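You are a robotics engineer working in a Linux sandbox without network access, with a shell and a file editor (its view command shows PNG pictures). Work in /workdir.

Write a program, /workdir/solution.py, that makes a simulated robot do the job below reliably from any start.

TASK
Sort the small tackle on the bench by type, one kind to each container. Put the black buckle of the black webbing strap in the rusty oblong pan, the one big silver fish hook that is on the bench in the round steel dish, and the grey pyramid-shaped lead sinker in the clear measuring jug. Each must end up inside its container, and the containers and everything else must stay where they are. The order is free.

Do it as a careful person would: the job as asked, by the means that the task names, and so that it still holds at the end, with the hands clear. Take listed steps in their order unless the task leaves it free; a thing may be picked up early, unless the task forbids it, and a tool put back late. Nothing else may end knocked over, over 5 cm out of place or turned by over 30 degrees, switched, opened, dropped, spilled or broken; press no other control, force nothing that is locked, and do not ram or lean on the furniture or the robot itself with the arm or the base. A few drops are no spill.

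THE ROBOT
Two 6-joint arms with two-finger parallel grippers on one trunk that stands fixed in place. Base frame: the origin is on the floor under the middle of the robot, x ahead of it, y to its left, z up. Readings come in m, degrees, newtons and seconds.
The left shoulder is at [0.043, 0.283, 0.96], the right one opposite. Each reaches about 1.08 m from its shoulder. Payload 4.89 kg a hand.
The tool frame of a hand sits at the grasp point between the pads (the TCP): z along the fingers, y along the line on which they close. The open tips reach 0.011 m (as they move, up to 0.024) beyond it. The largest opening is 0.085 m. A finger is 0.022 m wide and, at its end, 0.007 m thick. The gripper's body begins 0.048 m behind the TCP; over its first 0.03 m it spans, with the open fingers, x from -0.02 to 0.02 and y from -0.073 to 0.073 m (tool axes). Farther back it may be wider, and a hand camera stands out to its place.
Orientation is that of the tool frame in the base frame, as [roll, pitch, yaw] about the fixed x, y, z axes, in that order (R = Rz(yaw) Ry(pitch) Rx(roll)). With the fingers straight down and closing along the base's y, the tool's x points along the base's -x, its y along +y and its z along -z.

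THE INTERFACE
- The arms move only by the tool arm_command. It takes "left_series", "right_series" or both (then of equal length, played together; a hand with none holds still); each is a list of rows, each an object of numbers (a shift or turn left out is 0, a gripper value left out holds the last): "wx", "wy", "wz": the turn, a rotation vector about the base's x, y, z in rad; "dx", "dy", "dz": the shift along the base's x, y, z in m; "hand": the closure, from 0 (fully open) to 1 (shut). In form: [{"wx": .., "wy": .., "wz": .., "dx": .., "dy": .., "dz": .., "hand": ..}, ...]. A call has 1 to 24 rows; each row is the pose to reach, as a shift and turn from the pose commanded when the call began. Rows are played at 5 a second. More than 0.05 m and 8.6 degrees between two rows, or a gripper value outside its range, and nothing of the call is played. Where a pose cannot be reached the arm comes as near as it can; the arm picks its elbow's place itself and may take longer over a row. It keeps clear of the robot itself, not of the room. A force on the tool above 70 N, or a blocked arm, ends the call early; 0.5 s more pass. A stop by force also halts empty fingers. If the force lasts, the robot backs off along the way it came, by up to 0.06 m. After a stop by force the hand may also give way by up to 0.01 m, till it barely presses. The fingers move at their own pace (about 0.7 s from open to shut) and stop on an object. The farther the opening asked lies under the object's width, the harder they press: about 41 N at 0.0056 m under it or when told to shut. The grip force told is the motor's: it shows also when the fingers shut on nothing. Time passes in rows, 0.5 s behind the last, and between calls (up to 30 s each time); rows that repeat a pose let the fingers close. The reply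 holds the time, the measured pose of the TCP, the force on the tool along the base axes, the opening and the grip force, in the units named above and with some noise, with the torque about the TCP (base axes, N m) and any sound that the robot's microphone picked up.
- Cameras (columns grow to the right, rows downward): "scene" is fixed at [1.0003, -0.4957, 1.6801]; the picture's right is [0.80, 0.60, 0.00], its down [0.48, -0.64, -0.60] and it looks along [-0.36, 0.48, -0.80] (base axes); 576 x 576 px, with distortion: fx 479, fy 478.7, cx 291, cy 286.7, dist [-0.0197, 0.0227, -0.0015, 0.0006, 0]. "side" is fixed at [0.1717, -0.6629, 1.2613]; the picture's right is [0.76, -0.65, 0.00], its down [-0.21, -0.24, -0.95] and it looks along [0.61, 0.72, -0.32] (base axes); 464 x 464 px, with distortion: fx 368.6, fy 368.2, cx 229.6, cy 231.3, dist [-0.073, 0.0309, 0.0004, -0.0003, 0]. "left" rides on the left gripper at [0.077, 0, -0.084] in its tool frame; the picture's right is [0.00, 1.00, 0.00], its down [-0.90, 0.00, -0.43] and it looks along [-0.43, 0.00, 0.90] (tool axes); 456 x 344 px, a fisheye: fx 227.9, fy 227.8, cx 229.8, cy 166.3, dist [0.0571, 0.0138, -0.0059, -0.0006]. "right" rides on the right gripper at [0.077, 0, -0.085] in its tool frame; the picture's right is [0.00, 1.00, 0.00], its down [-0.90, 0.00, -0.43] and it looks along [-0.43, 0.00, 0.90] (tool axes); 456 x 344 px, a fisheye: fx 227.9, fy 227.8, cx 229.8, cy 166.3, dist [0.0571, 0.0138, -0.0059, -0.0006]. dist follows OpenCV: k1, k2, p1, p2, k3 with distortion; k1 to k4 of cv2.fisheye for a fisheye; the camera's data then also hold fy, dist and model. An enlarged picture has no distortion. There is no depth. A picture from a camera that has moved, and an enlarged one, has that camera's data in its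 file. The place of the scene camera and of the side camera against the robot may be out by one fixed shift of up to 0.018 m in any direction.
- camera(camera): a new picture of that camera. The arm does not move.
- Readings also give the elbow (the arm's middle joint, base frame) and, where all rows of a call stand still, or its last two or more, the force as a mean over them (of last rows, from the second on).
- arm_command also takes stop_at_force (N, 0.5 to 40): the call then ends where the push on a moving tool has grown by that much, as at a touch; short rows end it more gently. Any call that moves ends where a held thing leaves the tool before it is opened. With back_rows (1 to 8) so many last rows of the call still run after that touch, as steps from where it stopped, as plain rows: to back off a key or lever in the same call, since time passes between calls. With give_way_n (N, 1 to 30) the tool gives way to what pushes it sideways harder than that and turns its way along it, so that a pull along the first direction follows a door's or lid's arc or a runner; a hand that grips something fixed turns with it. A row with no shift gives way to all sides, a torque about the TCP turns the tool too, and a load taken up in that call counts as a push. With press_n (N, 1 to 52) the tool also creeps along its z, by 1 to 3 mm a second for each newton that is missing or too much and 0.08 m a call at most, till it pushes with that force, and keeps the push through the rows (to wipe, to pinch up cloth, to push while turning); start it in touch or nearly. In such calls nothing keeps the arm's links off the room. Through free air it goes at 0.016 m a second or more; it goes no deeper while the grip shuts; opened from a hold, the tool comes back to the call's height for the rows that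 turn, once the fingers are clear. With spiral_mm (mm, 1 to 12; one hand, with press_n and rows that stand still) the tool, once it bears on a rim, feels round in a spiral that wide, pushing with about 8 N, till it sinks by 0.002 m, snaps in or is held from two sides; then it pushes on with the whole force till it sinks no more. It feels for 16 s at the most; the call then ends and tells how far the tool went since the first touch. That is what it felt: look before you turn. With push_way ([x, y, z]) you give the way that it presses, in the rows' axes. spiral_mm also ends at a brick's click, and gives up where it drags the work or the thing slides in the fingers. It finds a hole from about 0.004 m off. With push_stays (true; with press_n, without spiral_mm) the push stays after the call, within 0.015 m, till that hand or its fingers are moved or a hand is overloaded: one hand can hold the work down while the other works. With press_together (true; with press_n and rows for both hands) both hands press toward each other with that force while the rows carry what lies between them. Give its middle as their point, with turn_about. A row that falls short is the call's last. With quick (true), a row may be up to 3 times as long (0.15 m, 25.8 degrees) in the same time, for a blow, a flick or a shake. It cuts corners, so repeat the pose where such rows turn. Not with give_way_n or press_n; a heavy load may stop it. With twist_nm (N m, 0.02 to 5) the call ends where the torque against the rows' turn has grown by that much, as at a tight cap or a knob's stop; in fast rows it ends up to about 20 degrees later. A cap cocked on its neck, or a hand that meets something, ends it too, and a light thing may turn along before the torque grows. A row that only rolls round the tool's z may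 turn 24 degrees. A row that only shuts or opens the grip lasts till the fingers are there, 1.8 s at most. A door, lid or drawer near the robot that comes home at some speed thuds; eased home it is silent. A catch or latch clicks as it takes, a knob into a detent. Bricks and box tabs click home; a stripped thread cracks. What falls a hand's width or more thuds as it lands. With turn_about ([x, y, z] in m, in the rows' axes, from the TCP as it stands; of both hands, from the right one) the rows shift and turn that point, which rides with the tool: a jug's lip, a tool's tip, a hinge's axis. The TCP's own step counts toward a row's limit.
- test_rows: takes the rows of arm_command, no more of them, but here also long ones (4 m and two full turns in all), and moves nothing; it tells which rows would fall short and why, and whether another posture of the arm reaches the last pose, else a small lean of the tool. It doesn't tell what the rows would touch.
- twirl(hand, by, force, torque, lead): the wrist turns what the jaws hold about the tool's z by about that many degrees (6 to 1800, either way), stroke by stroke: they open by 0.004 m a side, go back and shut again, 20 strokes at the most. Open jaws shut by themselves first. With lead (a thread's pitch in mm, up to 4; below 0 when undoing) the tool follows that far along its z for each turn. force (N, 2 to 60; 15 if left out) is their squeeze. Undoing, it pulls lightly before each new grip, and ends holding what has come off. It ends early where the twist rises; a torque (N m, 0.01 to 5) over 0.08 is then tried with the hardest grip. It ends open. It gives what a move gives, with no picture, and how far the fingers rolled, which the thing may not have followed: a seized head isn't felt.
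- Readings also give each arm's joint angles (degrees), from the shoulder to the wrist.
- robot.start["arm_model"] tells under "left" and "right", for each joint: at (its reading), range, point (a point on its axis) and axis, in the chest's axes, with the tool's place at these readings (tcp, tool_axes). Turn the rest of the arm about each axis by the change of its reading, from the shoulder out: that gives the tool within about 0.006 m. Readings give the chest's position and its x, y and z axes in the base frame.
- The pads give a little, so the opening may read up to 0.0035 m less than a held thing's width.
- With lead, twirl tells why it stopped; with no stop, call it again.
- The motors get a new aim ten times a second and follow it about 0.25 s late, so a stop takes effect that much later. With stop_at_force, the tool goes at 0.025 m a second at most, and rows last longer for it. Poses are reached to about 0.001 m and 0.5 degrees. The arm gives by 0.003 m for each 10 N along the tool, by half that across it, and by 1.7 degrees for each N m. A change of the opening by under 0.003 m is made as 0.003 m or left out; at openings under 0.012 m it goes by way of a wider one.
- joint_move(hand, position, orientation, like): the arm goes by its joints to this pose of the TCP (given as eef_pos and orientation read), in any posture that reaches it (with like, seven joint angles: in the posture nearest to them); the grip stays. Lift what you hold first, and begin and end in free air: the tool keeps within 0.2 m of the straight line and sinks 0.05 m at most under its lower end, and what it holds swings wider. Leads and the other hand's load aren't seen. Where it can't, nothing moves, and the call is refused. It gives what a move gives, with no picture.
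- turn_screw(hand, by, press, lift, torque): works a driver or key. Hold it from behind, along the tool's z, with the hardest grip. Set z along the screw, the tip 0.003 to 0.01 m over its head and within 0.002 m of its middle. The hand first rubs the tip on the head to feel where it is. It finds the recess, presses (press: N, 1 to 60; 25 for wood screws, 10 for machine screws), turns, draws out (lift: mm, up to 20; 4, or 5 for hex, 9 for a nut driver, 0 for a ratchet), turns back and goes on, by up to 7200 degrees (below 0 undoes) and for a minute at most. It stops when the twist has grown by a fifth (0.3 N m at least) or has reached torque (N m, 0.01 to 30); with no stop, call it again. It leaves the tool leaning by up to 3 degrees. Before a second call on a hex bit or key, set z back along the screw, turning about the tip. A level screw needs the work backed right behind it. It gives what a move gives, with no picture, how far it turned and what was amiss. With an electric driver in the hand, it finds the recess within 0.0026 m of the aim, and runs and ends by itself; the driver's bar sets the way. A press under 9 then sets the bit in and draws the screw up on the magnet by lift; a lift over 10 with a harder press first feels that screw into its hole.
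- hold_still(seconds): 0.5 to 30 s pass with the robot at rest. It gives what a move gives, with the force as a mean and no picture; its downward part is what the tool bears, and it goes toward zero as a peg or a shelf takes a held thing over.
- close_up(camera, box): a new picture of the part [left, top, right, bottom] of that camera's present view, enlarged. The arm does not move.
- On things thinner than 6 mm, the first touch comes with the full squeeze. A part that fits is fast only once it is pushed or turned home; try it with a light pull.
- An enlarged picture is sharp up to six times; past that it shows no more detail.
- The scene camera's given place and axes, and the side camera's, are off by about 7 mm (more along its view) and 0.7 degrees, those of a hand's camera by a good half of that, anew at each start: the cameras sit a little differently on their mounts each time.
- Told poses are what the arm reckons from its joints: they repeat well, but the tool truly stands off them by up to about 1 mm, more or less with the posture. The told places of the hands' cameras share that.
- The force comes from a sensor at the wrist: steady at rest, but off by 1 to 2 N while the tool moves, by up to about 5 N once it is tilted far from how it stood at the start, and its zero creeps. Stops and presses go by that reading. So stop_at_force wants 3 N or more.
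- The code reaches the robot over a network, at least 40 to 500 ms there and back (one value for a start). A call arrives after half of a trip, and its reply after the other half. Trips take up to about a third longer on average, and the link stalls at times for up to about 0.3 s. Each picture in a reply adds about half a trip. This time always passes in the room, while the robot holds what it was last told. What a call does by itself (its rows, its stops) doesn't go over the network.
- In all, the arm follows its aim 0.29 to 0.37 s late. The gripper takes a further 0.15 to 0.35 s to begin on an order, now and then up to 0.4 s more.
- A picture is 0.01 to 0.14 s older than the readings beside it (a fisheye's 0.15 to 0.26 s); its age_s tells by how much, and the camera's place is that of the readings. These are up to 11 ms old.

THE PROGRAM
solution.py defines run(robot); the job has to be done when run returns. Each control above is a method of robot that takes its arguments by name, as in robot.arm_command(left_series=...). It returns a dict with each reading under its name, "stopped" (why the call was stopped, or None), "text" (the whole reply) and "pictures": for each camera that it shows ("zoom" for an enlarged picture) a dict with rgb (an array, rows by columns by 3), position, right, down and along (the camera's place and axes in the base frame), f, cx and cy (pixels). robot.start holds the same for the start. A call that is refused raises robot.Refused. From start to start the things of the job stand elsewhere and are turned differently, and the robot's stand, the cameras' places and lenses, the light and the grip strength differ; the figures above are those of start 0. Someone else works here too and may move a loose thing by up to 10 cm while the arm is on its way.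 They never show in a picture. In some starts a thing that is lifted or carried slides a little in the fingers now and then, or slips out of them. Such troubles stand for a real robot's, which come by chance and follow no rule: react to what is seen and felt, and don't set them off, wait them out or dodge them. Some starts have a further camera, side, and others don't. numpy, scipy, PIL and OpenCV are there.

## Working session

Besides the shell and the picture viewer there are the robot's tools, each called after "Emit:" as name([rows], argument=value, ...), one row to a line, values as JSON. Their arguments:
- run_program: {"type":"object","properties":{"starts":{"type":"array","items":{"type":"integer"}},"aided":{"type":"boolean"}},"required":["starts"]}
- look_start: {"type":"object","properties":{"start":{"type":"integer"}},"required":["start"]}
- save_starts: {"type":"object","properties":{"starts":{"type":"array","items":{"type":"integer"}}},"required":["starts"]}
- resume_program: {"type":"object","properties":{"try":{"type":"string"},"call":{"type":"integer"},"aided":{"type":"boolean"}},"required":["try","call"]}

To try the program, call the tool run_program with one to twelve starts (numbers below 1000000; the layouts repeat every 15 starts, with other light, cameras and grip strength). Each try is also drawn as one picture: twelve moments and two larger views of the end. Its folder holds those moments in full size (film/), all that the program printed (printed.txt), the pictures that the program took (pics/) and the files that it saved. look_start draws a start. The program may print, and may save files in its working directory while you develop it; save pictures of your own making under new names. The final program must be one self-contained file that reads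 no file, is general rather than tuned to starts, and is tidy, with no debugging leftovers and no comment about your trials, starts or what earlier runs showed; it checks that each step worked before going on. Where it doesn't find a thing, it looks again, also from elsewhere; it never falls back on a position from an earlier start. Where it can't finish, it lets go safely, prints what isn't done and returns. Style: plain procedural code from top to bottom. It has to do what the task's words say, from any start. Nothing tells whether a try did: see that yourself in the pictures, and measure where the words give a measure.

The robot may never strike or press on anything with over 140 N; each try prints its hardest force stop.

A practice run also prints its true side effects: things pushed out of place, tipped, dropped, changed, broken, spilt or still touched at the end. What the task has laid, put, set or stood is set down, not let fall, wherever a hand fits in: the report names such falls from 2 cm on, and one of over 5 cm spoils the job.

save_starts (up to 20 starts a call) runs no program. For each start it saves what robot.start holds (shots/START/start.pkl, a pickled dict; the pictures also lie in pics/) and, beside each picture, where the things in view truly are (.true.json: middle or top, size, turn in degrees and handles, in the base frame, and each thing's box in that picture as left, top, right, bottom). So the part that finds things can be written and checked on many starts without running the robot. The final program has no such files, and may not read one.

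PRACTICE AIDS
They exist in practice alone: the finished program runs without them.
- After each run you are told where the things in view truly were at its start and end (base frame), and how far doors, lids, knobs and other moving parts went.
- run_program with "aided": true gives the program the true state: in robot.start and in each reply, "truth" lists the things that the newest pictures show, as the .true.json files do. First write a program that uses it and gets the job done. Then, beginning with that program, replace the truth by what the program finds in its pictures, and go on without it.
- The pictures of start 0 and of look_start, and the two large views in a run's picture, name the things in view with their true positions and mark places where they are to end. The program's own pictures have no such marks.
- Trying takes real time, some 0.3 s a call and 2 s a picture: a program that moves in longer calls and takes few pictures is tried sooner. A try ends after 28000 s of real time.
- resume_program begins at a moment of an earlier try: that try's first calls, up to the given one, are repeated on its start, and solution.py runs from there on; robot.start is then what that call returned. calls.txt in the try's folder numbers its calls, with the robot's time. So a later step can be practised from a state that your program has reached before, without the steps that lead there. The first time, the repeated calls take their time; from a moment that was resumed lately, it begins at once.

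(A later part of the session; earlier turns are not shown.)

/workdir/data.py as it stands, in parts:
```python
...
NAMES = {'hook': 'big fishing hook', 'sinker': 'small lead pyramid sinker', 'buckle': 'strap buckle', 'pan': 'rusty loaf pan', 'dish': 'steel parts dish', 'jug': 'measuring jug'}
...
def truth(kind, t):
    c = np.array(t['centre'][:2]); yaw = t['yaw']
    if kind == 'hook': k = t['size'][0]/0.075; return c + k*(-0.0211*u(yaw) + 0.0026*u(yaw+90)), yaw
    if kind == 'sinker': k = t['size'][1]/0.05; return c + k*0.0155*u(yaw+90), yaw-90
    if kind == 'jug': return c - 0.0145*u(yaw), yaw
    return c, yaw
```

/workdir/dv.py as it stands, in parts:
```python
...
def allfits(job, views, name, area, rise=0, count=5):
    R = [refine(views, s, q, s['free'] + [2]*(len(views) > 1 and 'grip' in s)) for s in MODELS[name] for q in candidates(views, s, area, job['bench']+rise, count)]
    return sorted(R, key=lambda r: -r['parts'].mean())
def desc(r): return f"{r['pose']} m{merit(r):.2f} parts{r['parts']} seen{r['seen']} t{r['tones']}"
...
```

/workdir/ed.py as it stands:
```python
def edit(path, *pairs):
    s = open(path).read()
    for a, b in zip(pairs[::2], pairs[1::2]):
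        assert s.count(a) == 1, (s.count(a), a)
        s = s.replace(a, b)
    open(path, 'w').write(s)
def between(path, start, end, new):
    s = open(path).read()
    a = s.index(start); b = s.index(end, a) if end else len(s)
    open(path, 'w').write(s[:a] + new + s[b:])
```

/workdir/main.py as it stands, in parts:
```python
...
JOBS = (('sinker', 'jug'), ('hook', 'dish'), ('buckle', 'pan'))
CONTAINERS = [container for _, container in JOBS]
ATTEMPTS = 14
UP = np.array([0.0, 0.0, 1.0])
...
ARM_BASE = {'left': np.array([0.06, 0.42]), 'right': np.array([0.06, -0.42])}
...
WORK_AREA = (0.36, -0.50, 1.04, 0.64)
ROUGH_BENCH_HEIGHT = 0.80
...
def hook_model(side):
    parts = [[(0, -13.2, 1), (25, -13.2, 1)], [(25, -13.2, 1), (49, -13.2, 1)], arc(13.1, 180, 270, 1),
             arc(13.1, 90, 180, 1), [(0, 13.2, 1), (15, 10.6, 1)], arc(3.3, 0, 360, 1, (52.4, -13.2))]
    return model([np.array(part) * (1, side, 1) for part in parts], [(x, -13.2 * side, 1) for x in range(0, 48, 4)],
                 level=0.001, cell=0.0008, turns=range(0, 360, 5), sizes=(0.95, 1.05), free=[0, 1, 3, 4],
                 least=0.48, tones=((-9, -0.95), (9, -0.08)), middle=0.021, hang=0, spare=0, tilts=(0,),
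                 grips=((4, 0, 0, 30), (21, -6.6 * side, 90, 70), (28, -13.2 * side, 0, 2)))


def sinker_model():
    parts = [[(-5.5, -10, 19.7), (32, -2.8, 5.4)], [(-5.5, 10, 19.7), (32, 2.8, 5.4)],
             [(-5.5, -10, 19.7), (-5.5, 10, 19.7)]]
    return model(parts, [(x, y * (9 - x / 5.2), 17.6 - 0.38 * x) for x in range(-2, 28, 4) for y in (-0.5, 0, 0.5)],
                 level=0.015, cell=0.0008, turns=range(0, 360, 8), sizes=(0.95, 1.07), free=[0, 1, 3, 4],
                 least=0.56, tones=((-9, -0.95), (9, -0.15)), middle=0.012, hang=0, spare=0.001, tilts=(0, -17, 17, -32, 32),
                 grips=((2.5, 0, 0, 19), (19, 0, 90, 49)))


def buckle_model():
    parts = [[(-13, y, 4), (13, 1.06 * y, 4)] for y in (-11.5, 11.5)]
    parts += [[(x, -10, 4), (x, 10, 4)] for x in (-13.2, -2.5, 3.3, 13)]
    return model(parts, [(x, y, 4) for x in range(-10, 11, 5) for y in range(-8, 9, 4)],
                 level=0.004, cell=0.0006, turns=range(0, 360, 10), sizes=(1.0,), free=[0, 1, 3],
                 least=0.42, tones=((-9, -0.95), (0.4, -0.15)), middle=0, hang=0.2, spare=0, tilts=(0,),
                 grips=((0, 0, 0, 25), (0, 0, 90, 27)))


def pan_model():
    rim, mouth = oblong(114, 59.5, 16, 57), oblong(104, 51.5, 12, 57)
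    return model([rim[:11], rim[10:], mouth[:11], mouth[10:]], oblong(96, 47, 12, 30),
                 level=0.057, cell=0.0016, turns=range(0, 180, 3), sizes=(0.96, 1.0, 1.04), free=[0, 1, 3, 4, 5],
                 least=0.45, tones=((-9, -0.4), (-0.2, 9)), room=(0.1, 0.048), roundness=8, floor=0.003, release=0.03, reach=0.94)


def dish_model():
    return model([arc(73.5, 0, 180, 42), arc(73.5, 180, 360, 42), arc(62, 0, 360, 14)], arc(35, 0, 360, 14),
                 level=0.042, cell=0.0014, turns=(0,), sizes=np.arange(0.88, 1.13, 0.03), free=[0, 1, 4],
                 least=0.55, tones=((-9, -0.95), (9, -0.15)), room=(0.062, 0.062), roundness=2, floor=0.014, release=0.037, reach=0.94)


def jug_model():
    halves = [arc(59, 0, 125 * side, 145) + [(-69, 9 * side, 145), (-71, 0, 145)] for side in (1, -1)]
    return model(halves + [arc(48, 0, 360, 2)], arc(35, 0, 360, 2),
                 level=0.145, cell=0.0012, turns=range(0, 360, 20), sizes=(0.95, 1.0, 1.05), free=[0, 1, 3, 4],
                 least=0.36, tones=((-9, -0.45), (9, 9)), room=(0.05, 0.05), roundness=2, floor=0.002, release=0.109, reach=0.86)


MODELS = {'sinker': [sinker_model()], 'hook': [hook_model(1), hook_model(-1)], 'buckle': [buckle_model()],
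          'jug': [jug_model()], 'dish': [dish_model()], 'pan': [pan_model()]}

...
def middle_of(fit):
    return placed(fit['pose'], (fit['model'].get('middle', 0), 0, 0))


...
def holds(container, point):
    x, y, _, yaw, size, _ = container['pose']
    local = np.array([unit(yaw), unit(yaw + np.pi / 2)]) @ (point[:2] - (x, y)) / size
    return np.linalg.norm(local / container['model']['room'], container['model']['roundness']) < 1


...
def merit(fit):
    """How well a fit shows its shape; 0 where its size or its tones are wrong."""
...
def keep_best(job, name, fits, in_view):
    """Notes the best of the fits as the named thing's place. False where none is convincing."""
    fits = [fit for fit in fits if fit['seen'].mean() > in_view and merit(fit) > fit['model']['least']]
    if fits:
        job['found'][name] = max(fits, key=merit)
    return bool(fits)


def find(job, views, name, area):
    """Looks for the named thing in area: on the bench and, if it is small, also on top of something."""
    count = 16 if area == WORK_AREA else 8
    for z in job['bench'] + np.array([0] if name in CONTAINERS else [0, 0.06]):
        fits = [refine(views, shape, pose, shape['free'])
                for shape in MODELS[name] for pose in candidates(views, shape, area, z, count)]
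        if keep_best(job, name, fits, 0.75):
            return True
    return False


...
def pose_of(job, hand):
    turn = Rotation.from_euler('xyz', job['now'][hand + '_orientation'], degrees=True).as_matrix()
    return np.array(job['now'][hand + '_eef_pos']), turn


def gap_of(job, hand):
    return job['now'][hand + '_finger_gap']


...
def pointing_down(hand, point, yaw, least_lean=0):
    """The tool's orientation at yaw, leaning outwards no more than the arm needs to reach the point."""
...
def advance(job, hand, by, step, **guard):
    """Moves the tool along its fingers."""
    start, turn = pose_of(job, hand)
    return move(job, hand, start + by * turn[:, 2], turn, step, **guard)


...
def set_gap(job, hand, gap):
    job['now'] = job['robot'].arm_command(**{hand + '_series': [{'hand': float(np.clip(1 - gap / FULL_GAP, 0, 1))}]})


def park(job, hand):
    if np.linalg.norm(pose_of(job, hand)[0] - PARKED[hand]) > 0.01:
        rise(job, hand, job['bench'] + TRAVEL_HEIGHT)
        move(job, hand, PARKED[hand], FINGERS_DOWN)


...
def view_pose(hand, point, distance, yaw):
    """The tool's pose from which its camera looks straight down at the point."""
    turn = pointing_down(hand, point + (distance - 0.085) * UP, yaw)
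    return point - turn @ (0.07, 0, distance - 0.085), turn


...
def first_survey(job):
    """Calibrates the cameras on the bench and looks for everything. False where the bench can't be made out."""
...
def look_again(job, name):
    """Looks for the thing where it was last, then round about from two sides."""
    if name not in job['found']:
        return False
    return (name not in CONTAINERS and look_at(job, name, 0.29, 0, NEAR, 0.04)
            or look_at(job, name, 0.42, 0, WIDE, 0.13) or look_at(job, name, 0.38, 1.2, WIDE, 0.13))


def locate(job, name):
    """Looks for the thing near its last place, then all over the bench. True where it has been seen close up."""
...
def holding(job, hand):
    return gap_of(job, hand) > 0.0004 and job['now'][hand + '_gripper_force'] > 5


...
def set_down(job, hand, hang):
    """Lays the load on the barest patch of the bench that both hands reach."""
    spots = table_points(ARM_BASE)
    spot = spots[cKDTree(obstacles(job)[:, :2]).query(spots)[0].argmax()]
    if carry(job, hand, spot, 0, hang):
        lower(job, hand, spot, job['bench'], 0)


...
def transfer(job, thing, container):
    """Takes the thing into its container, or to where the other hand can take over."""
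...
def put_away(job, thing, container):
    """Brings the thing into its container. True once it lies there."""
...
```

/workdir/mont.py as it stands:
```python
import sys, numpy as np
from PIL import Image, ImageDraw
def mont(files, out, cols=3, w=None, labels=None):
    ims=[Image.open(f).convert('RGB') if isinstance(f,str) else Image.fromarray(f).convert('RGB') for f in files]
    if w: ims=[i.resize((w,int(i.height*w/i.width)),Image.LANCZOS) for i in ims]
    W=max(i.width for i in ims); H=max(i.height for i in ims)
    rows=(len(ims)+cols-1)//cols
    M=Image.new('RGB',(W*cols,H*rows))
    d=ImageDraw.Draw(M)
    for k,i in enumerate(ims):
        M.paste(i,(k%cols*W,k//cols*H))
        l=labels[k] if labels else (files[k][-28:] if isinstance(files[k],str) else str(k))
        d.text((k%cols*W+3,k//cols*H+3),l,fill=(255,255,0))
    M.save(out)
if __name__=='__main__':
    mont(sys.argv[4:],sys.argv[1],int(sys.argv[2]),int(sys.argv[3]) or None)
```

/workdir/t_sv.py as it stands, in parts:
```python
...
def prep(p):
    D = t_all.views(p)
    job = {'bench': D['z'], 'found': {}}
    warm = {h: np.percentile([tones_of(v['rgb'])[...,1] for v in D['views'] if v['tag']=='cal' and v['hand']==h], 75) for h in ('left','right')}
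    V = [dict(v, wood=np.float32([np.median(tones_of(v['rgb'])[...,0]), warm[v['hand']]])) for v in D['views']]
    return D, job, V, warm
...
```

```bash
cd /workdir && sed -n 400,800p main.py; cat build.py; cat devtail.py; cat ed.py; cat dv.py
```

```text
def heading(hand, point):
    """The direction of the arm's plane with the tool at the point."""
    x, y = point[:2] - ARM_BASE[hand]
    return np.arctan2(y, x) + np.arcsin(0.134 / reach(hand, point)) * np.sign(ARM_BASE[hand][1])


def fingertips(gap):
    """How far the fingertips stand out beyond the TCP at this opening."""
    return np.sqrt(0.057 ** 2 - (gap / 2 - 0.0055) ** 2) - 0.0324


def pointing_down(hand, point, yaw, least_lean=0):
    """The tool's orientation at yaw, leaning outwards no more than the arm needs to reach the point."""
    leans = np.radians(np.arange(45, least_lean - 1, -1))
    wrist_out = np.sqrt(reach(hand, point) ** 2 - 0.134 ** 2) - 0.242 * np.sin(leans) - 0.1 * np.cos(leans)
    wrist_up = point[2] - 0.96 + 0.242 * np.cos(leans) - 0.1 * np.sin(leans)
    lean = leans[np.hypot(wrist_out, wrist_up) < 0.795].min(initial=leans[0])
    turn = Rotation.from_rotvec([*(lean * unit(heading(hand, point) - np.pi / 2)), 0]) * Rotation.from_rotvec(yaw * UP)
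    return turn.as_matrix() @ FINGERS_DOWN


def crowding(points, tcp, turn, gap):
    """By how much the points come nearer than is comfortable to the gripper and its camera at this pose."""
    x, y, z = ((points - tcp) @ turn).T
    wide = np.interp(-z, (-0.024, 0.01, 0.028, 0.068), (gap / 2 + 0.007, gap / 2 + 0.014, gap / 2 + 0.032, 0.068))
    thick = np.interp(-z, (0, 0.03, 0.07, 0.08), (0.011, 0.02, 0.02, 0.045))
    gripper = np.max([abs(y) - wide, abs(x) - thick, z - 0.024], axis=0)
    camera = np.linalg.norm([x - 0.08, y, np.maximum(z + 0.1, 0)], axis=0) - 0.03
    return 0.01 - np.minimum(gripper, camera).min(initial=0.01)


def standing_near(job, point):
    """The points of obstacles that stand up from the bench within the gripper's span of the point."""
    points = obstacles(job)
    return points[(points[:, 2] > job['bench'] + 0.02) & (np.linalg.norm(points[:, :2] - point[:2], axis=1) < 0.2)]


def move(job, hand, target, turn, step=0.045, **guard):
    """Moves the tool in a straight line. False where a touch, a block or a loss stopped it."""
    start, facing = pose_of(job, hand)
    if abs(yaw_of(turn) - yaw_of(facing)) > 2.4:
        halfway = (start + target) / 2
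        between = pointing_down(hand, halfway, (yaw_of(turn) + yaw_of(facing)) / 2)
        return move(job, hand, halfway, between, step, **guard) and move(job, hand, target, turn, step, **guard)
    whole = np.r_[target - start, Rotation.from_matrix(turn @ facing.T).as_rotvec()]
    count = 1 + int(max(np.linalg.norm(whole[:3]) / step, np.linalg.norm(whole[3:]) / 0.145))
    shares, done = np.r_[(np.arange(count) + 0.5) / count, 1, 1], 0
    for first in range(0, len(shares), 24):
        batch = shares[first:first + 24]
        rows = [dict(zip(('dx', 'dy', 'dz', 'wx', 'wy', 'wz'), (whole * (share - done)).tolist())) for share in batch]
        job['now'] = job['robot'].arm_command(**{hand + '_series': rows}, **guard)
        if job['now']['stopped']:
            return False
        done = batch[-1]
    return True


def move_over(job, hand, spot, z, yaw, step=0.035, **guard):
    target = np.r_[spot[:2], z]
    return move(job, hand, target, pointing_down(hand, target, yaw), step, **guard)


def advance(job, hand, by, step, **guard):
    """Moves the tool along its fingers."""
    start, turn = pose_of(job, hand)
    return move(job, hand, start + by * turn[:, 2], turn, step, **guard)


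def rise(job, hand, z):
    start, turn = pose_of(job, hand)
    return start[2] > z - 0.005 or move_over(job, hand, start, z, yaw_of(turn))


def set_gap(job, hand, gap):
    job['now'] = job['robot'].arm_command(**{hand + '_series': [{'hand': float(np.clip(1 - gap / FULL_GAP, 0, 1))}]})


def park(job, hand):
    if np.linalg.norm(pose_of(job, hand)[0] - PARKED[hand]) > 0.01:
        rise(job, hand, job['bench'] + TRAVEL_HEIGHT)
        move(job, hand, PARKED[hand], FINGERS_DOWN)


def travel(job, hand, target, turn):
    """Takes the empty hand to the target above everything on the bench, with the other hand out of the way."""
    park(job, 'left' if hand == 'right' else 'right')
    rise(job, hand, min(target[2], job['bench'] + TRAVEL_HEIGHT))
    return move(job, hand, target, turn)


# Looking

def snapshot(job, hand, box):
    picture = job['robot'].close_up(camera=hand, box=box)['pictures']['zoom']
    tcp, turn = pose_of(job, hand)
    return {'hand': hand, 'rgb': picture['rgb'], 'f': picture['f'], 'centre': np.array([picture['cx'], picture['cy']]),
            'position': np.array(picture['position']), 'axes': np.array([picture[k] for k in ('right', 'down', 'along')]),
            'fingertips': tcp + turn @ (0.012, 0, 0.026)}


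def adjusted(job, view):
    wood = np.float32([np.median(tones_of(view['rgb'])[..., 0]), job['warmth'][view['hand']]])
    return dict(corrected(view, job['fix'][view['hand']]), wood=wood)


def look(job, hand, box):
    return adjusted(job, snapshot(job, hand, box))


def view_pose(hand, point, distance, yaw):
    """The tool's pose from which its camera looks straight down at the point."""
    turn = pointing_down(hand, point + (distance - 0.085) * UP, yaw)
    return point - turn @ (0.07, 0, distance - 0.085), turn


def sweep(job, hand):
    """Pictures of this hand's side of the bench, each time from somewhat different places."""
    aside = 0.03 * min(job['surveys'], 1) * unit(2.4 * job['surveys'])
    views = []
    for spot in SURVEY_SPOTS[hand]:
        target = np.r_[spot + aside, job['bench'] + 0.34]
        travel(job, hand, target, pointing_down(hand, target, 0, 10 * (spot[0] > 0.7)))
        views.append(snapshot(job, hand, WIDE))
    return views


def first_survey(job):
    """Calibrates the cameras on the bench and looks for everything. False where the bench can't be made out."""
    close, wide = [], []
    for hand in ARM_BASE:
        for yaw, height in ((-1.2, 0.18), (0, 0.30), (1.2, 0.18)):
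            target = np.r_[CALIBRATION_SPOT[hand], job['bench'] + height]
            travel(job, hand, target, pointing_down(hand, target, yaw))
            close.append(snapshot(job, hand, MEDIUM))
        job['warmth'][hand] = np.percentile([tones_of(view['rgb'])[..., 1] for view in close[-3:]], 70)
        wide += sweep(job, hand)
    job['surveys'] += 1
    result = calibration(close + wide, job['bench'])
    if result is None:
        return False
    job['fix'], job['bench'] = result
    views = [adjusted(job, view) for view in wide]
    for name in MODELS:
        find(job, views, name, WORK_AREA)
    job['clutter'] = map_clutter(job, views)
    return True


def look_at(job, name, distance, yaw, box, half):
    """Looks for the thing from above its last known place."""
    point = np.r_[middle_of(job['found'][name])[:2], job['bench']]
    hand = nearer_hand(point)
    travel(job, hand, *view_pose(hand, point, distance, yaw))
    return find(job, [look(job, hand, box)], name, around(point, half))


def look_again(job, name):
    """Looks for the thing where it was last, then round about from two sides."""
    if name not in job['found']:
        return False
    return (name not in CONTAINERS and look_at(job, name, 0.29, 0, NEAR, 0.04)
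            or look_at(job, name, 0.42, 0, WIDE, 0.13) or look_at(job, name, 0.38, 1.2, WIDE, 0.13))


def locate(job, name):
    """Looks for the thing near its last place, then all over the bench. True where it has been seen close up."""
    if look_again(job, name):
        return True
    views = [adjusted(job, view) for hand in ARM_BASE for view in sweep(job, hand)]
    job['surveys'] += 1
    return find(job, views, name, WORK_AREA) and look_again(job, name)


# Handling

def holding(job, hand):
    return gap_of(job, hand) > 0.0004 and job['now'][hand + '_gripper_force'] > 5


def choose_grasp(job, hand, fit):
    """The plainest way to take the thing that keeps clear of its neighbours and hasn't been in vain before."""
    near = standing_near(job, fit['pose'])
    options = []
    for rank, (x, y, across, width) in enumerate(fit['model']['grips']):
        spot = placed(fit['pose'], (x / 1000, y / 1000, 0))
        width = width / 1000 * fit['pose'][4]
        for askew, flip, tilt in product((0, -22, 22), (0, 180), fit['model']['tilts']):
            yaw = wrapped(wrapped(fit['pose'][3] + np.radians(across + askew), np.pi) + np.radians(flip), 2 * np.pi)
            if max(abs(yaw), abs(yaw - heading(hand, spot))) > 2.8:
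                continue
            turn = pointing_down(hand, spot + 0.025 * UP, yaw) @ Rotation.from_euler('y', tilt, degrees=True).as_matrix()
            opening = min(width + 0.02 + abs(askew) / 2000, FULL_GAP)
            tcp = spot - (fingertips(opening) + 0.011 * np.tan(np.radians(abs(tilt)))) * turn[:, 2]
            grasp = {'tcp': tcp, 'turn': turn, 'width': width, 'opening': opening}
            in_vain = sum(np.linalg.norm(tcp - old['tcp']) < 0.008 and np.linalg.norm(turn - old['turn']) < 0.25
                          for old in job['in vain'])
            cost = rank + (abs(askew) + abs(tilt)) / 25 + flip / 600 + 200 * crowding(near, tcp, turn, opening) + 3 * in_vain
            options.append((cost, grasp))
    return min(options, key=lambda option: option[0])[1]


def take(job, hand, grasp, spare):
    """Feels for the surface with open fingers and shuts them. True where they hold something of the grasp's width."""
    tcp, turn, width, opening = (grasp[key] for key in ('tcp', 'turn', 'width', 'opening'))
    along = turn[:, 2]
    above = tcp - along * (tcp[2] - job['bench'] - 0.19) / along[2]
    set_gap(job, hand, opening)
    travel(job, hand, above, pointing_down(hand, above, yaw_of(turn)))
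    if (move(job, hand, tcp - 0.13 * along, turn)
            and move(job, hand, tcp - 0.016 * along, turn, 0.005, stop_at_force=4)):
        advance(job, hand, 0.032, 0.002, stop_at_force=4)
    if not job['now']['stopped'] or np.linalg.norm(pose_of(job, hand)[0] - tcp) > 0.017:
        return False
    advance(job, hand, fingertips(opening) - fingertips(width) - spare, 0.02)
    set_gap(job, hand, 0)
    return holding(job, hand) and abs(gap_of(job, hand) - width) < 0.009


def pick(job, hand, thing):
    """Looks at the thing from close by and lifts it. Gives where its middle is in the tool's frame, or None."""
    point = middle_of(job['found'][thing])
    travel(job, hand, *view_pose(hand, point, 0.28, wrapped(job['found'][thing]['pose'][3], np.pi)))
    if not find(job, [look(job, hand, NEAR)], thing, around(point, 0.04)):
        return None
    fit = job['found'][thing]
    grasp = choose_grasp(job, hand, fit)
    if not take(job, hand, grasp, fit['model']['spare']):
        job['in vain'].append(grasp)
        set_gap(job, hand, grasp['opening'])
        return None
    tcp, turn = pose_of(job, hand)
    return (middle_of(fit) - tcp) @ turn if advance(job, hand, -0.03, 0.012) else None


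def table_points(hands):
    """A grid over the part of the work area that all these hands reach with ease."""
    grid = np.mgrid[WORK_AREA[0]:WORK_AREA[2]:0.02, WORK_AREA[1]:WORK_AREA[3]:0.02].reshape(2, -1).T
    return grid[np.all([reach(hand, grid) < UPRIGHT_REACH - 0.05 for hand in hands], axis=0)]


def route(job, hand, start, end, goal):
    """The point to pass between start and end that keeps a load most over bare wood."""
    tree = cKDTree(obstacles(job, but=goal)[:, :2])
    passes = np.r_[[(start + end) / 2], table_points([hand])]
    cost = 0
    for point in (start, end):
        free = tree.query(np.linspace(point, passes, 20), distance_upper_bound=0.06)[0]
        cost = cost + np.linalg.norm(passes - point, axis=1) * (1.0 + 6 * np.clip(1 - free / 0.06, 0, 1).mean(0))
    return passes[np.argmin(cost - 0.02 * (np.arange(len(passes)) == 0))]


def carry(job, hand, spot, yaw, hang, goal=None):
    """Carries the load to above the spot, no higher than the things on the way ask for. True where it is still held."""
    start, turn = pose_of(job, hand)
    via = route(job, hand, start[:2], spot[:2], goal)
    points = obstacles(job)
    way = cKDTree(np.r_[np.linspace(start[:2], via, 30), np.linspace(via, spot[:2], 30)])
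    beside = way.query(points[:, :2])[0]
    z = max((points[:, 2] - np.interp(beside, (0.085, 0.13, 0.14), (0, 0.06, 1))).max() + 0.038, job['bench'] + 0.07)
    straight = np.allclose(via, (start[:2] + spot[:2]) / 2)
    return (rise(job, hand, z) and (straight or move_over(job, hand, via, z + hang / 2, (yaw + yaw_of(turn)) / 2))
            and move_over(job, hand, spot, z + hang, yaw) and holding(job, hand))


def lower(job, hand, spot, surface, yaw):
    """Lowers the load until it bears on something. True where that was near the surface expected."""
    if pose_of(job, hand)[0][2] > surface + 0.12 and not move_over(job, hand, spot, surface + 0.11, yaw):
        return False
    if move_over(job, hand, spot, surface + 0.05, yaw, 0.005, stop_at_force=4):
        move_over(job, hand, spot, surface + 0.005, yaw, 0.003, stop_at_force=3)
    return pose_of(job, hand)[0][2] < surface + 0.048


def set_down(job, hand, hang):
    """Lays the load on the barest patch of the bench that both hands reach."""
    spots = table_points(ARM_BASE)
    spot = spots[cKDTree(obstacles(job)[:, :2]).query(spots)[0].argmax()]
    if carry(job, hand, spot, 0, hang):
        lower(job, hand, spot, job['bench'], 0)


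def release_pose(job, hand, container, load):
    """Where the TCP lets go in the container, and the yaw at which the gripper has most room there."""
    fit = job['found'][container]
    near, now = standing_near(job, fit['pose']), yaw_of(pose_of(job, hand)[1])
    options = []
    for yaw in np.radians(np.arange(-95, 96, 5)):
        tcp = fit['pose'][:3] + fit['model']['release'] * UP
        turn = pointing_down(hand, tcp, yaw)
        if container != 'jug':
            tcp[:2] -= (turn @ load)[:2]
        options.append((crowding(near, tcp, turn, gap_of(job, hand) + 0.03) + 0.002 * abs(yaw - now), tcp, yaw))
    return min(options, key=lambda option: option[0])[1:]


def place(job, hand, container, load, hang):
    """Carries the load into the container. False where it is lost or the container isn't found or can't be entered."""
    for _ in range(3):
        tcp, yaw = release_pose(job, hand, container, load)
        if not carry(job, hand, tcp, yaw, hang, container):
            return False
        if still_there(job, look(job, hand, WIDE), container):
            break
        if not (rise(job, hand, job['bench'] + 0.3) and move(job, hand, *view_pose(hand, tcp, 0.42, yaw), 0.035)
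                and find(job, [look(job, hand, WIDE)], container, around(tcp, 0.14))):
            return False
    else:
        return False
    tcp, yaw = release_pose(job, hand, container, load)
    if container == 'jug':
        return (move_over(job, hand, tcp, job['bench'] + 0.178, yaw)
                and move_over(job, hand, tcp, tcp[2], yaw, 0.004, stop_at_force=3))
    return lower(job, hand, tcp, job['bench'] + job['found'][container]['model']['floor'], yaw)


def transfer(job, thing, container):
    """Takes the thing into its container, or to where the other hand can take over."""
    fit, goal = job['found'][thing], job['found'][container]
    spot, hang = middle_of(fit), fit['model']['hang']
    hand = min(ARM_BASE, key=lambda hand: max(reach(hand, goal['pose']), reach(hand, spot) + 0.04)
               + max(reach(hand, spot), UPRIGHT_REACH) * 100)
    load = pick(job, hand, thing)
    if load is not None:
        if hand != nearer_hand(goal['pose']) and reach(hand, goal['pose']) > goal['model']['reach']:
            set_down(job, hand, hang)
        elif not place(job, hand, container, load, hang) and holding(job, hand):
            set_down(job, hand, hang)
        tcp = pose_of(job, hand)[0]
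        job['found'][thing] = dict(fit, pose=np.r_[fit['pose'][:2] + (tcp + pose_of(job, hand)[1] @ load - spot)[:2], fit['pose'][2:]])
    set_gap(job, hand, gap_of(job, hand) + 0.01)
    if pose_of(job, hand)[0][2] < job['bench'] + 0.14:
        advance(job, hand, -0.07, 0.02)


def put_away(job, thing, container):
    """Brings the thing into its container. True once it lies there."""
    misses = 0
    for _ in range(ATTEMPTS):
        if not locate(job, container) and not locate(job, container):
            return False
        seen = locate(job, thing)
        if thing in job['found'] and holds(job['found'][container], middle_of(job['found'][thing])):
            return True
        if seen:
            transfer(job, thing, container)
        else:
            misses += 1
            if misses == 3:
                return False
    return False


def run(robot):
    job = {'robot': robot, 'now': robot.start, 'bench': ROUGH_BENCH_HEIGHT, 'warmth': {}, 'found': {}, 'surveys': 0,
           'in vain': []}
    done = {}
    if first_survey(job) or first_survey(job):
        for _ in range(2):
            for thing, container in JOBS:
                done[thing] = put_away(job, thing, container)
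    for hand in ARM_BASE:
        park(job, hand)
    for thing, container in JOBS:
        print(f'The {thing} is in the {container}.' if done.get(thing) else f'Not done: the {thing} is not seen in the {container}.')
import sys
s = open('main.py').read()
if len(sys.argv) > 1: s += open('devtail.py').read().replace('__DROPS__', sys.argv[1])
open('solution.py', 'w').write(s)
compile(s, 'solution.py', 'exec')


# ---- development wrapper ----
import pickle, time, traceback
DEV = {'log': [], 'views': [], 'brief': []}
DROPS = __DROPS__
def _log(*a):
    DEV['log'].append(' '.join(str(x) for x in a)); open('log.txt', 'w').write('\n'.join(DEV['log']))
def _wrap(name, after=None, before=None):
    f = globals()[name]
    def g(*a, **k):
        if before: before(*a, **k)
        r = f(*a, **k)
        if after: after(r, *a, **k)
        return r
    globals()[name] = g
def _state(job, hand):
    n = job['now']
    return f"{hand} t={n['clock']} p={np.round(np.array(n[hand+'_eef_pos'])-job['bench']*UP,4)} o={n[hand+'_orientation']} F={n[hand+'_ft_force']} gap={n[hand+'_finger_gap']} gf={n[hand+'_gripper_force']} stop={n['stopped']}"
def _snap(r, job, hand, box):
    r['id'] = len(DEV['views']); DEV['views'].append(r); _log('  picture', r['id'])
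def _adj(r, job, view): DEV['views'][view['id']] = r
def _find(r, job, views, name, area, *a):
    f = job['found'].get(name)
    _log('FIND', name, [v['id'] for v in views], np.round(area, 2), r and (f"{np.round(f['pose']-np.r_[0, 0, job['bench'], 0, 0, 0], 4)} m{merit(f):.2f} {np.round(f['parts'], 2)} {np.round(f['tones'], 2)}"))
    if not r: DEV['brief'].append('no-' + name)
_wrap('still_there', lambda r, job, view, name: _find(r, job, [view], name, [0]))
_wrap('choose_grasp', lambda r, job, hand, fit: _log('GRASP', np.round(r['tcp'], 3), np.round(Rotation.from_matrix(r['turn']).as_euler('xyz', degrees=True)), round(r['width'], 3)))
def _step(name):
    def after(r, job, *a):
        _log(name.upper(), [x for x in a if isinstance(x, str)], r if isinstance(r, (bool, np.bool_, type(None))) else 'ok')
        if name in ('pick', 'place') and (r is None or r is False or r is np.False_): DEV['brief'].append(f'{name}-{a[1]}-failed')
    return after
def _moved(r, job, hand, target, *a, **k):
    _log('   move', _state(job, hand), 'off=%.1f' % (1000*np.linalg.norm(pose_of(job, hand)[0]-target)), k or '')
    if 'left the tool' in str(job['now']['stopped']): DEV['brief'].append('SLIP')
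_wrap('snapshot', _snap); _wrap('adjusted', _adj); _wrap('find', _find); _wrap('move', _moved)
_wrap('set_gap', lambda r, job, hand, gap: _log('   grip', _state(job, hand)))
for _n in ('pick', 'place', 'set_down', 'put_away', 'lower', 'first_survey'): _wrap(_n, _step(_n))
_wrap('first_survey', lambda r, job: (DEV.update(job=job), _log('bench', job['bench'], job['warmth'])))
_place = place
def place(job, hand, container, load, hang):
    thing = [t for t, c in JOBS if c == container][0]
    if DROPS.get(thing):
        share = DROPS[thing].pop(0)
        rng = np.random.default_rng(int(abs(job['bench']) * 1e7) + len(DEV['log']))
        if share is None: share = rng.uniform(0.1, 0.9)
        start = pose_of(job, hand)[0][:2]; goal = job['found'][container]['pose'][:2]
        if share > 1: spot = goal + (start - goal) / np.linalg.norm(start - goal) * (share - 1)
        else: spot = start + share * (goal - start) if share >= 0 else np.array([0.62, 0.15]) + rng.uniform(-0.05, 0.05, 2)
        if reach(hand, spot) < 0.95 and carry(job, hand, spot, rng.uniform(-1, 1), hang * rng.uniform(0.3, 1) + 0.1 * (thing == 'sinker' and share <= 1), container):
            set_gap(job, hand, gap_of(job, hand) + 0.02); DEV['brief'].append('dropped-' + thing); _log('DROPPED', thing)
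            job['now'] = job['robot'].hold_still(seconds=1)
            return False
    return _place(job, hand, container, load, hang)
_run = run
def run(robot):
    np.set_printoptions(suppress=True, linewidth=250)
    t = time.process_time()
    try: _run(robot)
    except Exception: print(traceback.format_exc()[-900:]); _log(traceback.format_exc())
    job = DEV.get('job', {})
    pickle.dump({'views': DEV['views'], 'job': {k: v for k, v in job.items() if k not in ('robot', 'now')}}, open('views.pkl', 'wb'))
    print(' '.join(DEV['brief'])[:300], 'cpu %.0f' % (time.process_time() - t))
def edit(path, *pairs):
    s = open(path).read()
    for a, b in zip(pairs[::2], pairs[1::2]):
        assert s.count(a) == 1, (s.count(a), a)
        s = s.replace(a, b)
    open(path, 'w').write(s)
def between(path, start, end, new):
    s = open(path).read()
    a = s.index(start); b = s.index(end, a) if end else len(s)
    open(path, 'w').write(s[:a] + new + s[b:])
import pickle, sys, numpy as np, cv2
from main import *
from mont import mont
np.set_printoptions(suppress=True, linewidth=220, precision=3)
def load(run):
    D = pickle.load(open(f'runs/{run}/views.pkl', 'rb')); return D['views'], D['job']
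def draw(v, fits=()):
    im = v['rgb'].copy()
    for f in fits:
        if f:
            for p in project(v, placed(f['pose'], f['model']['points'][:, ::3])).reshape(-1, 2): cv2.circle(im, (int(round(p[0])), int(round(p[1]))), 1, (0, 255, 0), -1)
    return im
def allfits(job, views, name, area, rise=0, count=5):
    R = [refine(views, s, q, s['free'] + [2]*(len(views) > 1 and 'grip' in s)) for s in MODELS[name] for q in candidates(views, s, area, job['bench']+rise, count)]
    return sorted(R, key=lambda r: -r['parts'].mean())
def desc(r): return f"{r['pose']} m{merit(r):.2f} parts{r['parts']} seen{r['seen']} t{r['tones']}"
if __name__ == '__main__':
    ims, lab = [], []
    for a in sys.argv[3:]:
        if '_' in a: V, job = load(a); run = a
        else: ims.append(V[int(a)]['rgb']); lab.append(run + ' ' + a)
    mont(ims, 'tmp/a.png', int(sys.argv[1]), int(sys.argv[2]), lab)
```

```bash
cd /workdir && cat t_m.py t_sv.py data.py; ls runs; ls tmp | head -50
```

```text
from t_sv import *
from multiprocessing import Pool
def one(p):
    D, job, V, warm = prep(p); out = []
    S = [v for v in V if v['tag'] == 'survey']
    for k in MODELS:
        xy = data.truth(k, D['T0'][data.NAMES[k]])[0]
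        R = [r for r in allfits(job, S, k, WORK_AREA, count=16) if r['seen'].mean() > 0.75]
        d = lambda r: np.linalg.norm(r['pose'][:2]-xy)
        out.append((k, 'survey true', max([0]+[merit(r) for r in R if d(r) < 0.01])))
        out.append((k, 'survey false', max([0]+[merit(r) for r in R if d(r) > 0.04])))
        for v in V:
            T = {t['name']: t for t in v['truth']}
            box = dict(JOBS).get(k)
            if v['tag'] == data.NAMES[k] and data.NAMES[k] in T and 'start3' not in p: tag, xy = 'close true', data.truth(k, T[v['tag']])[0]
            elif box and v['tag'] == data.NAMES[box]: tag, xy = 'empty', data.truth(box, T[v['tag']])[0]
            elif box and v['tag'] == data.NAMES[box] + ' after' and 'start3' not in p and data.NAMES[k] in T: tag, xy = 'inside', data.truth(k, T[data.NAMES[k]])[0]
            else: continue
            out.append((k, tag, max(merit(r) for r in allfits(job, [v], k, around(xy, 0.05), count=8))))
    return out
cv2.setNumThreads(1)
with Pool(2) as P: R = sum(P.map(one, data.RUNS), [])
for r, c in (('008_start20', (0.845,0.215)), ('008_start21', (0.875,0.255))):
    V, job = load(r)
    R += [('hook', 'inside', max(merit(r) for r in allfits(job, [V[i]], 'hook', around(c, 0.05), count=8))) for i in (25, 26, 27)]
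for k in MODELS:
    for tag in ('survey true', 'close true', 'inside', 'survey false', 'empty'):
        x = np.sort([m for a, b, m in R if (a, b) == (k, tag)])
        if len(x): print(k, tag, np.round(x[-5:] if tag in ('survey false', 'empty') else x[:9], 2))
from dv import *
import data, t_all
def prep(p):
    D = t_all.views(p)
    job = {'bench': D['z'], 'found': {}}
    warm = {h: np.percentile([tones_of(v['rgb'])[...,1] for v in D['views'] if v['tag']=='cal' and v['hand']==h], 75) for h in ('left','right')}
    V = [dict(v, wood=np.float32([np.median(tones_of(v['rgb'])[...,0]), warm[v['hand']]])) for v in D['views']]
    return D, job, V, warm
if __name__ == '__main__':
  for p in data.RUNS:
    D, job, V, warm = prep(p)
    S = [v for v in V if v['tag'] == 'survey']
    t = D['T0'][data.NAMES['pan']]; xy = np.array(t['centre'][:2])
    R = allfits(job, S, 'pan', around(xy, 0.04), count=8)
    R.sort(key=lambda r: -merit(r))
    print(p[9:], np.round(list(warm.values()), 2), t['size'], *[f"| e{np.round((r['pose'][:2]-xy)*1000)} {r['pose'][4:]} m{merit(r):.2f}" for r in R[:3]])
import pickle, glob, numpy as np
def load(path):
    D = pickle.load(open(path + '/views.pkl', 'rb'))
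    for v in D['views']:
        v['axes'] = np.array([v['right'], v['down'], v['along']]); v['centre'] = np.array([v['cx'], v['cy']])
    return D
RUNS = sorted(glob.glob('runs/005_*') + glob.glob('runs/006_*'))
from vision import corrected, project
CAL = pickle.load(open('tmp/cal.pkl', 'rb'))
def fixed(path):
    D = load(path); fix, z = CAL[path]
    V = []
    for v in D['views']:
        w = corrected(v, fix[v['hand']])
        p, R = v['tool']
        w['clear'] = min(w['rgb'].shape[0], project(w, p + R @ [0.012, 0, 0.026])[1])
        V.append(w)
    D['views'] = V; D['z'] = z
    return D
NAMES = {'hook': 'big fishing hook', 'sinker': 'small lead pyramid sinker', 'buckle': 'strap buckle', 'pan': 'rusty loaf pan', 'dish': 'steel parts dish', 'jug': 'measuring jug'}
def u(a): return np.array([np.cos(np.radians(a)), np.sin(np.radians(a))])
def truth(kind, t):
    c = np.array(t['centre'][:2]); yaw = t['yaw']
    if kind == 'hook': k = t['size'][0]/0.075; return c + k*(-0.0211*u(yaw) + 0.0026*u(yaw+90)), yaw
    if kind == 'sinker': k = t['size'][1]/0.05; return c + k*0.0155*u(yaw+90), yaw-90
    if kind == 'jug': return c - 0.0145*u(yaw), yaw
    return c, yaw
002_start0
003_start0
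004_start1
004_start2
005_start0
005_start1
005_start2
005_start3
006_start10
006_start11
006_start12
006_start13
006_start14
006_start18
006_start4
006_start5
006_start6
006_start7
006_start8
006_start9
007_start20
007_start21
008_start20
008_start21
a.png
b.png
cal.pkl
sc0.png
sc1.png
sc2.png
```

```bash
cd /workdir && cat > t_j.py <<'E'
from t_sv import *
from multiprocessing import Pool
def one(p):
    D, job, V, warm = prep(p)
    S = [v for v in V if v['tag'] == 'survey']
    k='jug'
    xy = data.truth(k, D['T0'][data.NAMES[k]])[0]
    R = allfits(job, S, k, WORK_AREA, count=16)
    R = [r for r in R if np.linalg.norm(r['pose'][:2]-xy) < 0.04]
    return p, xy, [desc(r) for r in R[:2]]
cv2.setNumThreads(1)
with Pool(2) as P:
    for r in P.map(one, data.RUNS): print(r[0], r[1], *r[2], sep='\n   ')
E
python t_j.py
```

```text
runs/005_start0
   [ 0.87 -0.25]
   [ 0.87 -0.25  0.8   6.08  1.01  1.  ] m0.61 parts[0.77 0.77 0.58] seen[0.73 0.85 1.  ] t[-0.08 -0.23]
runs/005_start1
   [ 0.9  -0.18]
   [ 0.9  -0.18  0.8   2.07  1.01  1.  ] m0.59 parts[0.67 0.61 0.58] seen[0.92 0.25 1.  ] t[-0.03 -0.22]
runs/005_start2
   [ 0.81 -0.28]
   [ 0.81 -0.28  0.79  4.7   1.01  1.  ] m0.67 parts[0.77 0.75 0.65] seen[1. 1. 1.] t[ 0.12 -0.2 ]
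runs/005_start3
   [ 0.88 -0.19]
   [ 0.88 -0.19  0.79  3.47  1.    1.  ] m0.50 parts[0.59 0.65 0.48] seen[0.83 0.94 1.  ] t[-0.06 -0.14]
runs/006_start10
   [ 0.79 -0.31]
   [ 0.79 -0.31  0.79  5.96  1.    1.  ] m0.73 parts[0.79 0.73 0.73] seen[1. 1. 1.] t[ 0.13 -0.32]
   [ 0.79 -0.31  0.79  2.42  1.01  1.  ] m0.64 parts[0.72 0.62 0.73] seen[1. 1. 1.] t[ 0.14 -0.32]
runs/006_start11
   [ 0.79 -0.33]
   [ 0.79 -0.33  0.79  2.62  1.    1.  ] m0.62 parts[0.7  0.78 0.6 ] seen[1. 1. 1.] t[ 0.07 -0.21]
runs/006_start12
   [ 0.86 -0.23]
   [ 0.86 -0.23  0.81  1.97  1.    1.  ] m0.53 parts[0.73 0.57 0.51] seen[1. 1. 1.] t[-0.07 -0.24]
runs/006_start13
   [ 0.87 -0.27]
   [ 0.87 -0.27  0.8   3.5   1.    1.  ] m0.47 parts[0.64 0.65 0.43] seen[0.64 0.84 1.  ] t[-0.01 -0.21]
runs/006_start14
   [ 0.82 -0.23]
   [ 0.82 -0.23  0.79  3.13  1.    1.  ] m0.52 parts[0.68 0.73 0.48] seen[1. 1. 1.] t[-0.06 -0.2 ]
runs/006_start18
   [ 0.88 -0.19]
   [ 0.88 -0.19  0.79  3.1   1.    1.  ] m0.53 parts[0.64 0.71 0.5 ] seen[0.73 0.71 1.  ] t[-0.02 -0.15]
runs/006_start4
   [ 0.77 -0.37]
   [ 0.77 -0.37  0.8   2.82  1.    1.  ] m0.64 parts[0.72 0.7  0.62] seen[1. 1. 1.] t[ 0.04 -0.21]
runs/006_start5
   [ 0.74 -0.34]
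   [ 0.74 -0.34  0.8   1.06  0.99  1.  ] m0.75 parts[0.76 0.75 0.75] seen[1. 1. 1.] t[ 0.06 -0.23]
runs/006_start6
   [ 0.76 -0.26]
   [ 0.76 -0.26  0.8   2.7   1.    1.  ] m0.69 parts[0.8  0.77 0.67] seen[1. 1. 1.] t[ 0.05 -0.22]
   [ 0.77 -0.28  0.8  -0.07  0.96  1.  ] m0.24 parts[0.42 0.33 0.21] seen[1. 1. 1.] t[ 0.11 -0.23]
runs/006_start7
   [ 0.84 -0.3 ]
   [ 0.84 -0.3   0.81  0.11  1.01  1.  ] m0.56 parts[0.71 0.71 0.53] seen[1. 1. 1.] t[ 0.08 -0.12]
   [ 0.84 -0.3   0.81  2.58  1.    1.  ] m0.50 parts[0.51 0.57 0.5 ] seen[1. 1. 1.] t[ 0.05 -0.11]
runs/006_start8
   [ 0.84 -0.33]
   [ 0.84 -0.33  0.8   1.67  1.01  1.  ] m0.54 parts[0.69 0.73 0.51] seen[1. 1. 1.] t[ 0.1 -0.1]
runs/006_start9
   [ 0.73 -0.21]
   [ 0.73 -0.21  0.81  3.08  1.    1.  ] m0.63 parts[0.78 0.74 0.6 ] seen[1.   0.98 1.  ] t[ 0.03 -0.29]
```

```bash
cd /workdir && cp main.py main_old1.py && cat > e1.py <<'E'
from ed import *
edit('main.py',
 "least=0.48,", "least=0.34,", "least=0.56,", "least=0.54,", "least=0.42,", "least=0.25,",
 "least=0.45,", "least=0.42,", "least=0.55,", "least=0.5,", "least=0.36,", "least=0.38,",
 """MODELS = {'sinker': [sinker_model()], 'hook': [hook_model(1), hook_model(-1)], 'buckle': [buckle_model()],
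          'jug': [jug_model()], 'dish': [dish_model()], 'pan': [pan_model()]}""",
 """MODELS = {'dish': [dish_model()], 'pan': [pan_model()], 'jug': [jug_model()],
          'sinker': [sinker_model()], 'hook': [hook_model(1), hook_model(-1)], 'buckle': [buckle_model()]}""",
 """    fits = [fit for fit in fits if fit['seen'].mean() > in_view and merit(fit) > fit['model']['least']]
""",
 """    rivals = [job['found'][other] for other in CONTAINERS if name in CONTAINERS and other != name and other in job['found']]
    fits = [fit for fit in fits if fit['seen'].mean() > in_view and merit(fit) > fit['model']['least']
            and not any(holds(rival, fit['pose']) for rival in rivals)]
""",
 "if keep_best(job, name, fits, 0.75):", "if keep_best(job, name, fits, 0.7):",
 "10 * (spot[0] > 0.7)", "15 * (spot[0] > 0.7)",
 """    turn = pointing_down(hand, point + (distance - 0.085) * UP, yaw)
    return point - turn @ (0.07, 0, distance - 0.085), turn
""",
 """    for lean in range(0, 45, 2):
        turn = pointing_down(hand, point, yaw, lean)
        tcp = point - turn @ (0.07, 0, distance - 0.085)
        if pointing_down(hand, tcp, yaw)[2, 2] <= turn[2, 2] + 1e-6:
            break
    return tcp, turn
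""",
 """False where a touch, a block or a loss stopped it.""", """False where a touch, a block or a loss stopped it or it fell short.""",
 """        done = batch[-1]
    return True
""", """        done = batch[-1]
    return np.linalg.norm(pose_of(job, hand)[0] - target) < 0.008
""",
 """    job['surveys'] += 1
    return find(job, views, name, WORK_AREA) and look_again(job, name)
""", """    job['surveys'] += 1
    known = dict(job['found'])
    if find(job, views, name, WORK_AREA) and look_again(job, name):
        return True
    job['found'] = known
    return False
""")
between('main.py', 'def put_away(', None, '''def put_away(job, thing, container):
    """Brings the thing into its container, and says how that ended."""
    misses = 0
    for _ in range(ATTEMPTS):
        if not locate(job, container) and not locate(job, container):
            return f'Not done: the {container} for the {thing} is not found.'
        seen = locate(job, thing)
        if thing in job['found'] and holds(job['found'][container], middle_of(job['found'][thing])):
            if seen:
                return f'The {thing} lies in the {container}.'
            return f'The {thing} was let go in the {container}; it is not made out there, nor anywhere else.'
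        if seen:
            transfer(job, thing, container)
        else:
            misses += 1
            if misses == 3:
                return f'Not done: the {thing} is not found.'
    return f'Not done: the {thing} could not be brought into the {container}.'


def run(robot):
    job = {'robot': robot, 'now': robot.start, 'bench': ROUGH_BENCH_HEIGHT, 'warmth': {}, 'found': {}, 'surveys': 0,
           'in vain': []}
    outcome = {thing: f'Not done: the {thing} is not in the {container}.' for thing, container in JOBS}
    try:
        if first_survey(job) or first_survey(job):
            for thing, container in 2 * JOBS:
                outcome[thing] = put_away(job, thing, container)
    except robot.Refused as refusal:
        print('The robot refused a command:', refusal)
    for hand in ARM_BASE:
        if holding(job, hand):
            set_down(job, hand, 0)
            let_go(job, hand)
        park(job, hand)
    print('\\n'.join(outcome.values()))
''')
edit('main.py', """    set_gap(job, hand, gap_of(job, hand) + 0.01)
    if pose_of(job, hand)[0][2] < job['bench'] + 0.14:
        advance(job, hand, -0.07, 0.02)
""", """    let_go(job, hand)
""", """def release_pose(""", '''def let_go(job, hand):
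    set_gap(job, hand, gap_of(job, hand) + 0.01)
    if pose_of(job, hand)[0][2] < job['bench'] + 0.14:
        advance(job, hand, -0.07, 0.02)


def release_pose(''')
E
python e1.py && sed -i "s/for _n in ('pick', 'place', 'set_down', 'put_away'/for _n in ('pick', 'place', 'set_down', 'put_away'/; s/isinstance(r, (bool, np.bool_, type(None)))/isinstance(r, (bool, np.bool_, str, type(None)))/" devtail.py && python build.py '{}' && python - <<'E'
from main import *
np.set_printoptions(suppress=True, precision=3)
for hand,p in (('left',(0.93,0.2,0.8)),('right',(0.9,-0.18,0.8)),('left',(0.6,0.3,0.8)),('left',(1.0,0.2,0.8))):
    for d,y in ((0.29,0),(0.42,0),(0.38,1.2),(0.38,-1.5)):
        t,R=view_pose(hand,np.array(p),d,y); print(hand,p,d,y,t,np.degrees(np.arccos(-R[2,2])).round(), np.degrees(np.arccos(-pointing_down(hand,t,y)[2,2])).round())
E
```

```text
left (0.93, 0.2, 0.8) 0.29 0 [0.949 0.205 1.016] 14.0 14.0
left (0.93, 0.2, 0.8) 0.42 0 [0.894 0.21  1.14 ] 18.0 15.0
left (0.93, 0.2, 0.8) 0.38 1.2 [0.904 0.27  1.094] 10.0 9.0
left (0.93, 0.2, 0.8) 0.38 -1.5 [0.874 0.136 1.091] 12.0 10.0
right (0.9, -0.18, 0.8) 0.29 0 [ 0.926 -0.185  1.015] 12.0 11.0
right (0.9, -0.18, 0.8) 0.42 0 [ 0.876 -0.192  1.141] 16.0 12.0
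right (0.9, -0.18, 0.8) 0.38 1.2 [ 0.864 -0.122  1.095] 12.0 10.0
right (0.9, -0.18, 0.8) 0.38 -1.5 [ 0.874 -0.254  1.093] 6.0 4.0
left (0.6, 0.3, 0.8) 0.29 0 [0.67  0.3   1.005] 0.0 0.0
left (0.6, 0.3, 0.8) 0.42 0 [0.67  0.3   1.135] 0.0 0.0
left (0.6, 0.3, 0.8) 0.38 1.2 [0.625 0.365 1.095] 0.0 0.0
left (0.6, 0.3, 0.8) 0.38 -1.5 [0.605 0.23  1.095] 0.0 0.0
left (1.0, 0.2, 0.8) 0.29 0 [0.981 0.208 1.016] 24.0 21.0
left (1.0, 0.2, 0.8) 0.42 0 [0.928 0.213 1.134] 24.0 21.0
left (1.0, 0.2, 0.8) 0.38 1.2 [0.934 0.274 1.087] 18.0 15.0
left (1.0, 0.2, 0.8) 0.38 -1.5 [0.914 0.138 1.084] 18.0 17.0
```

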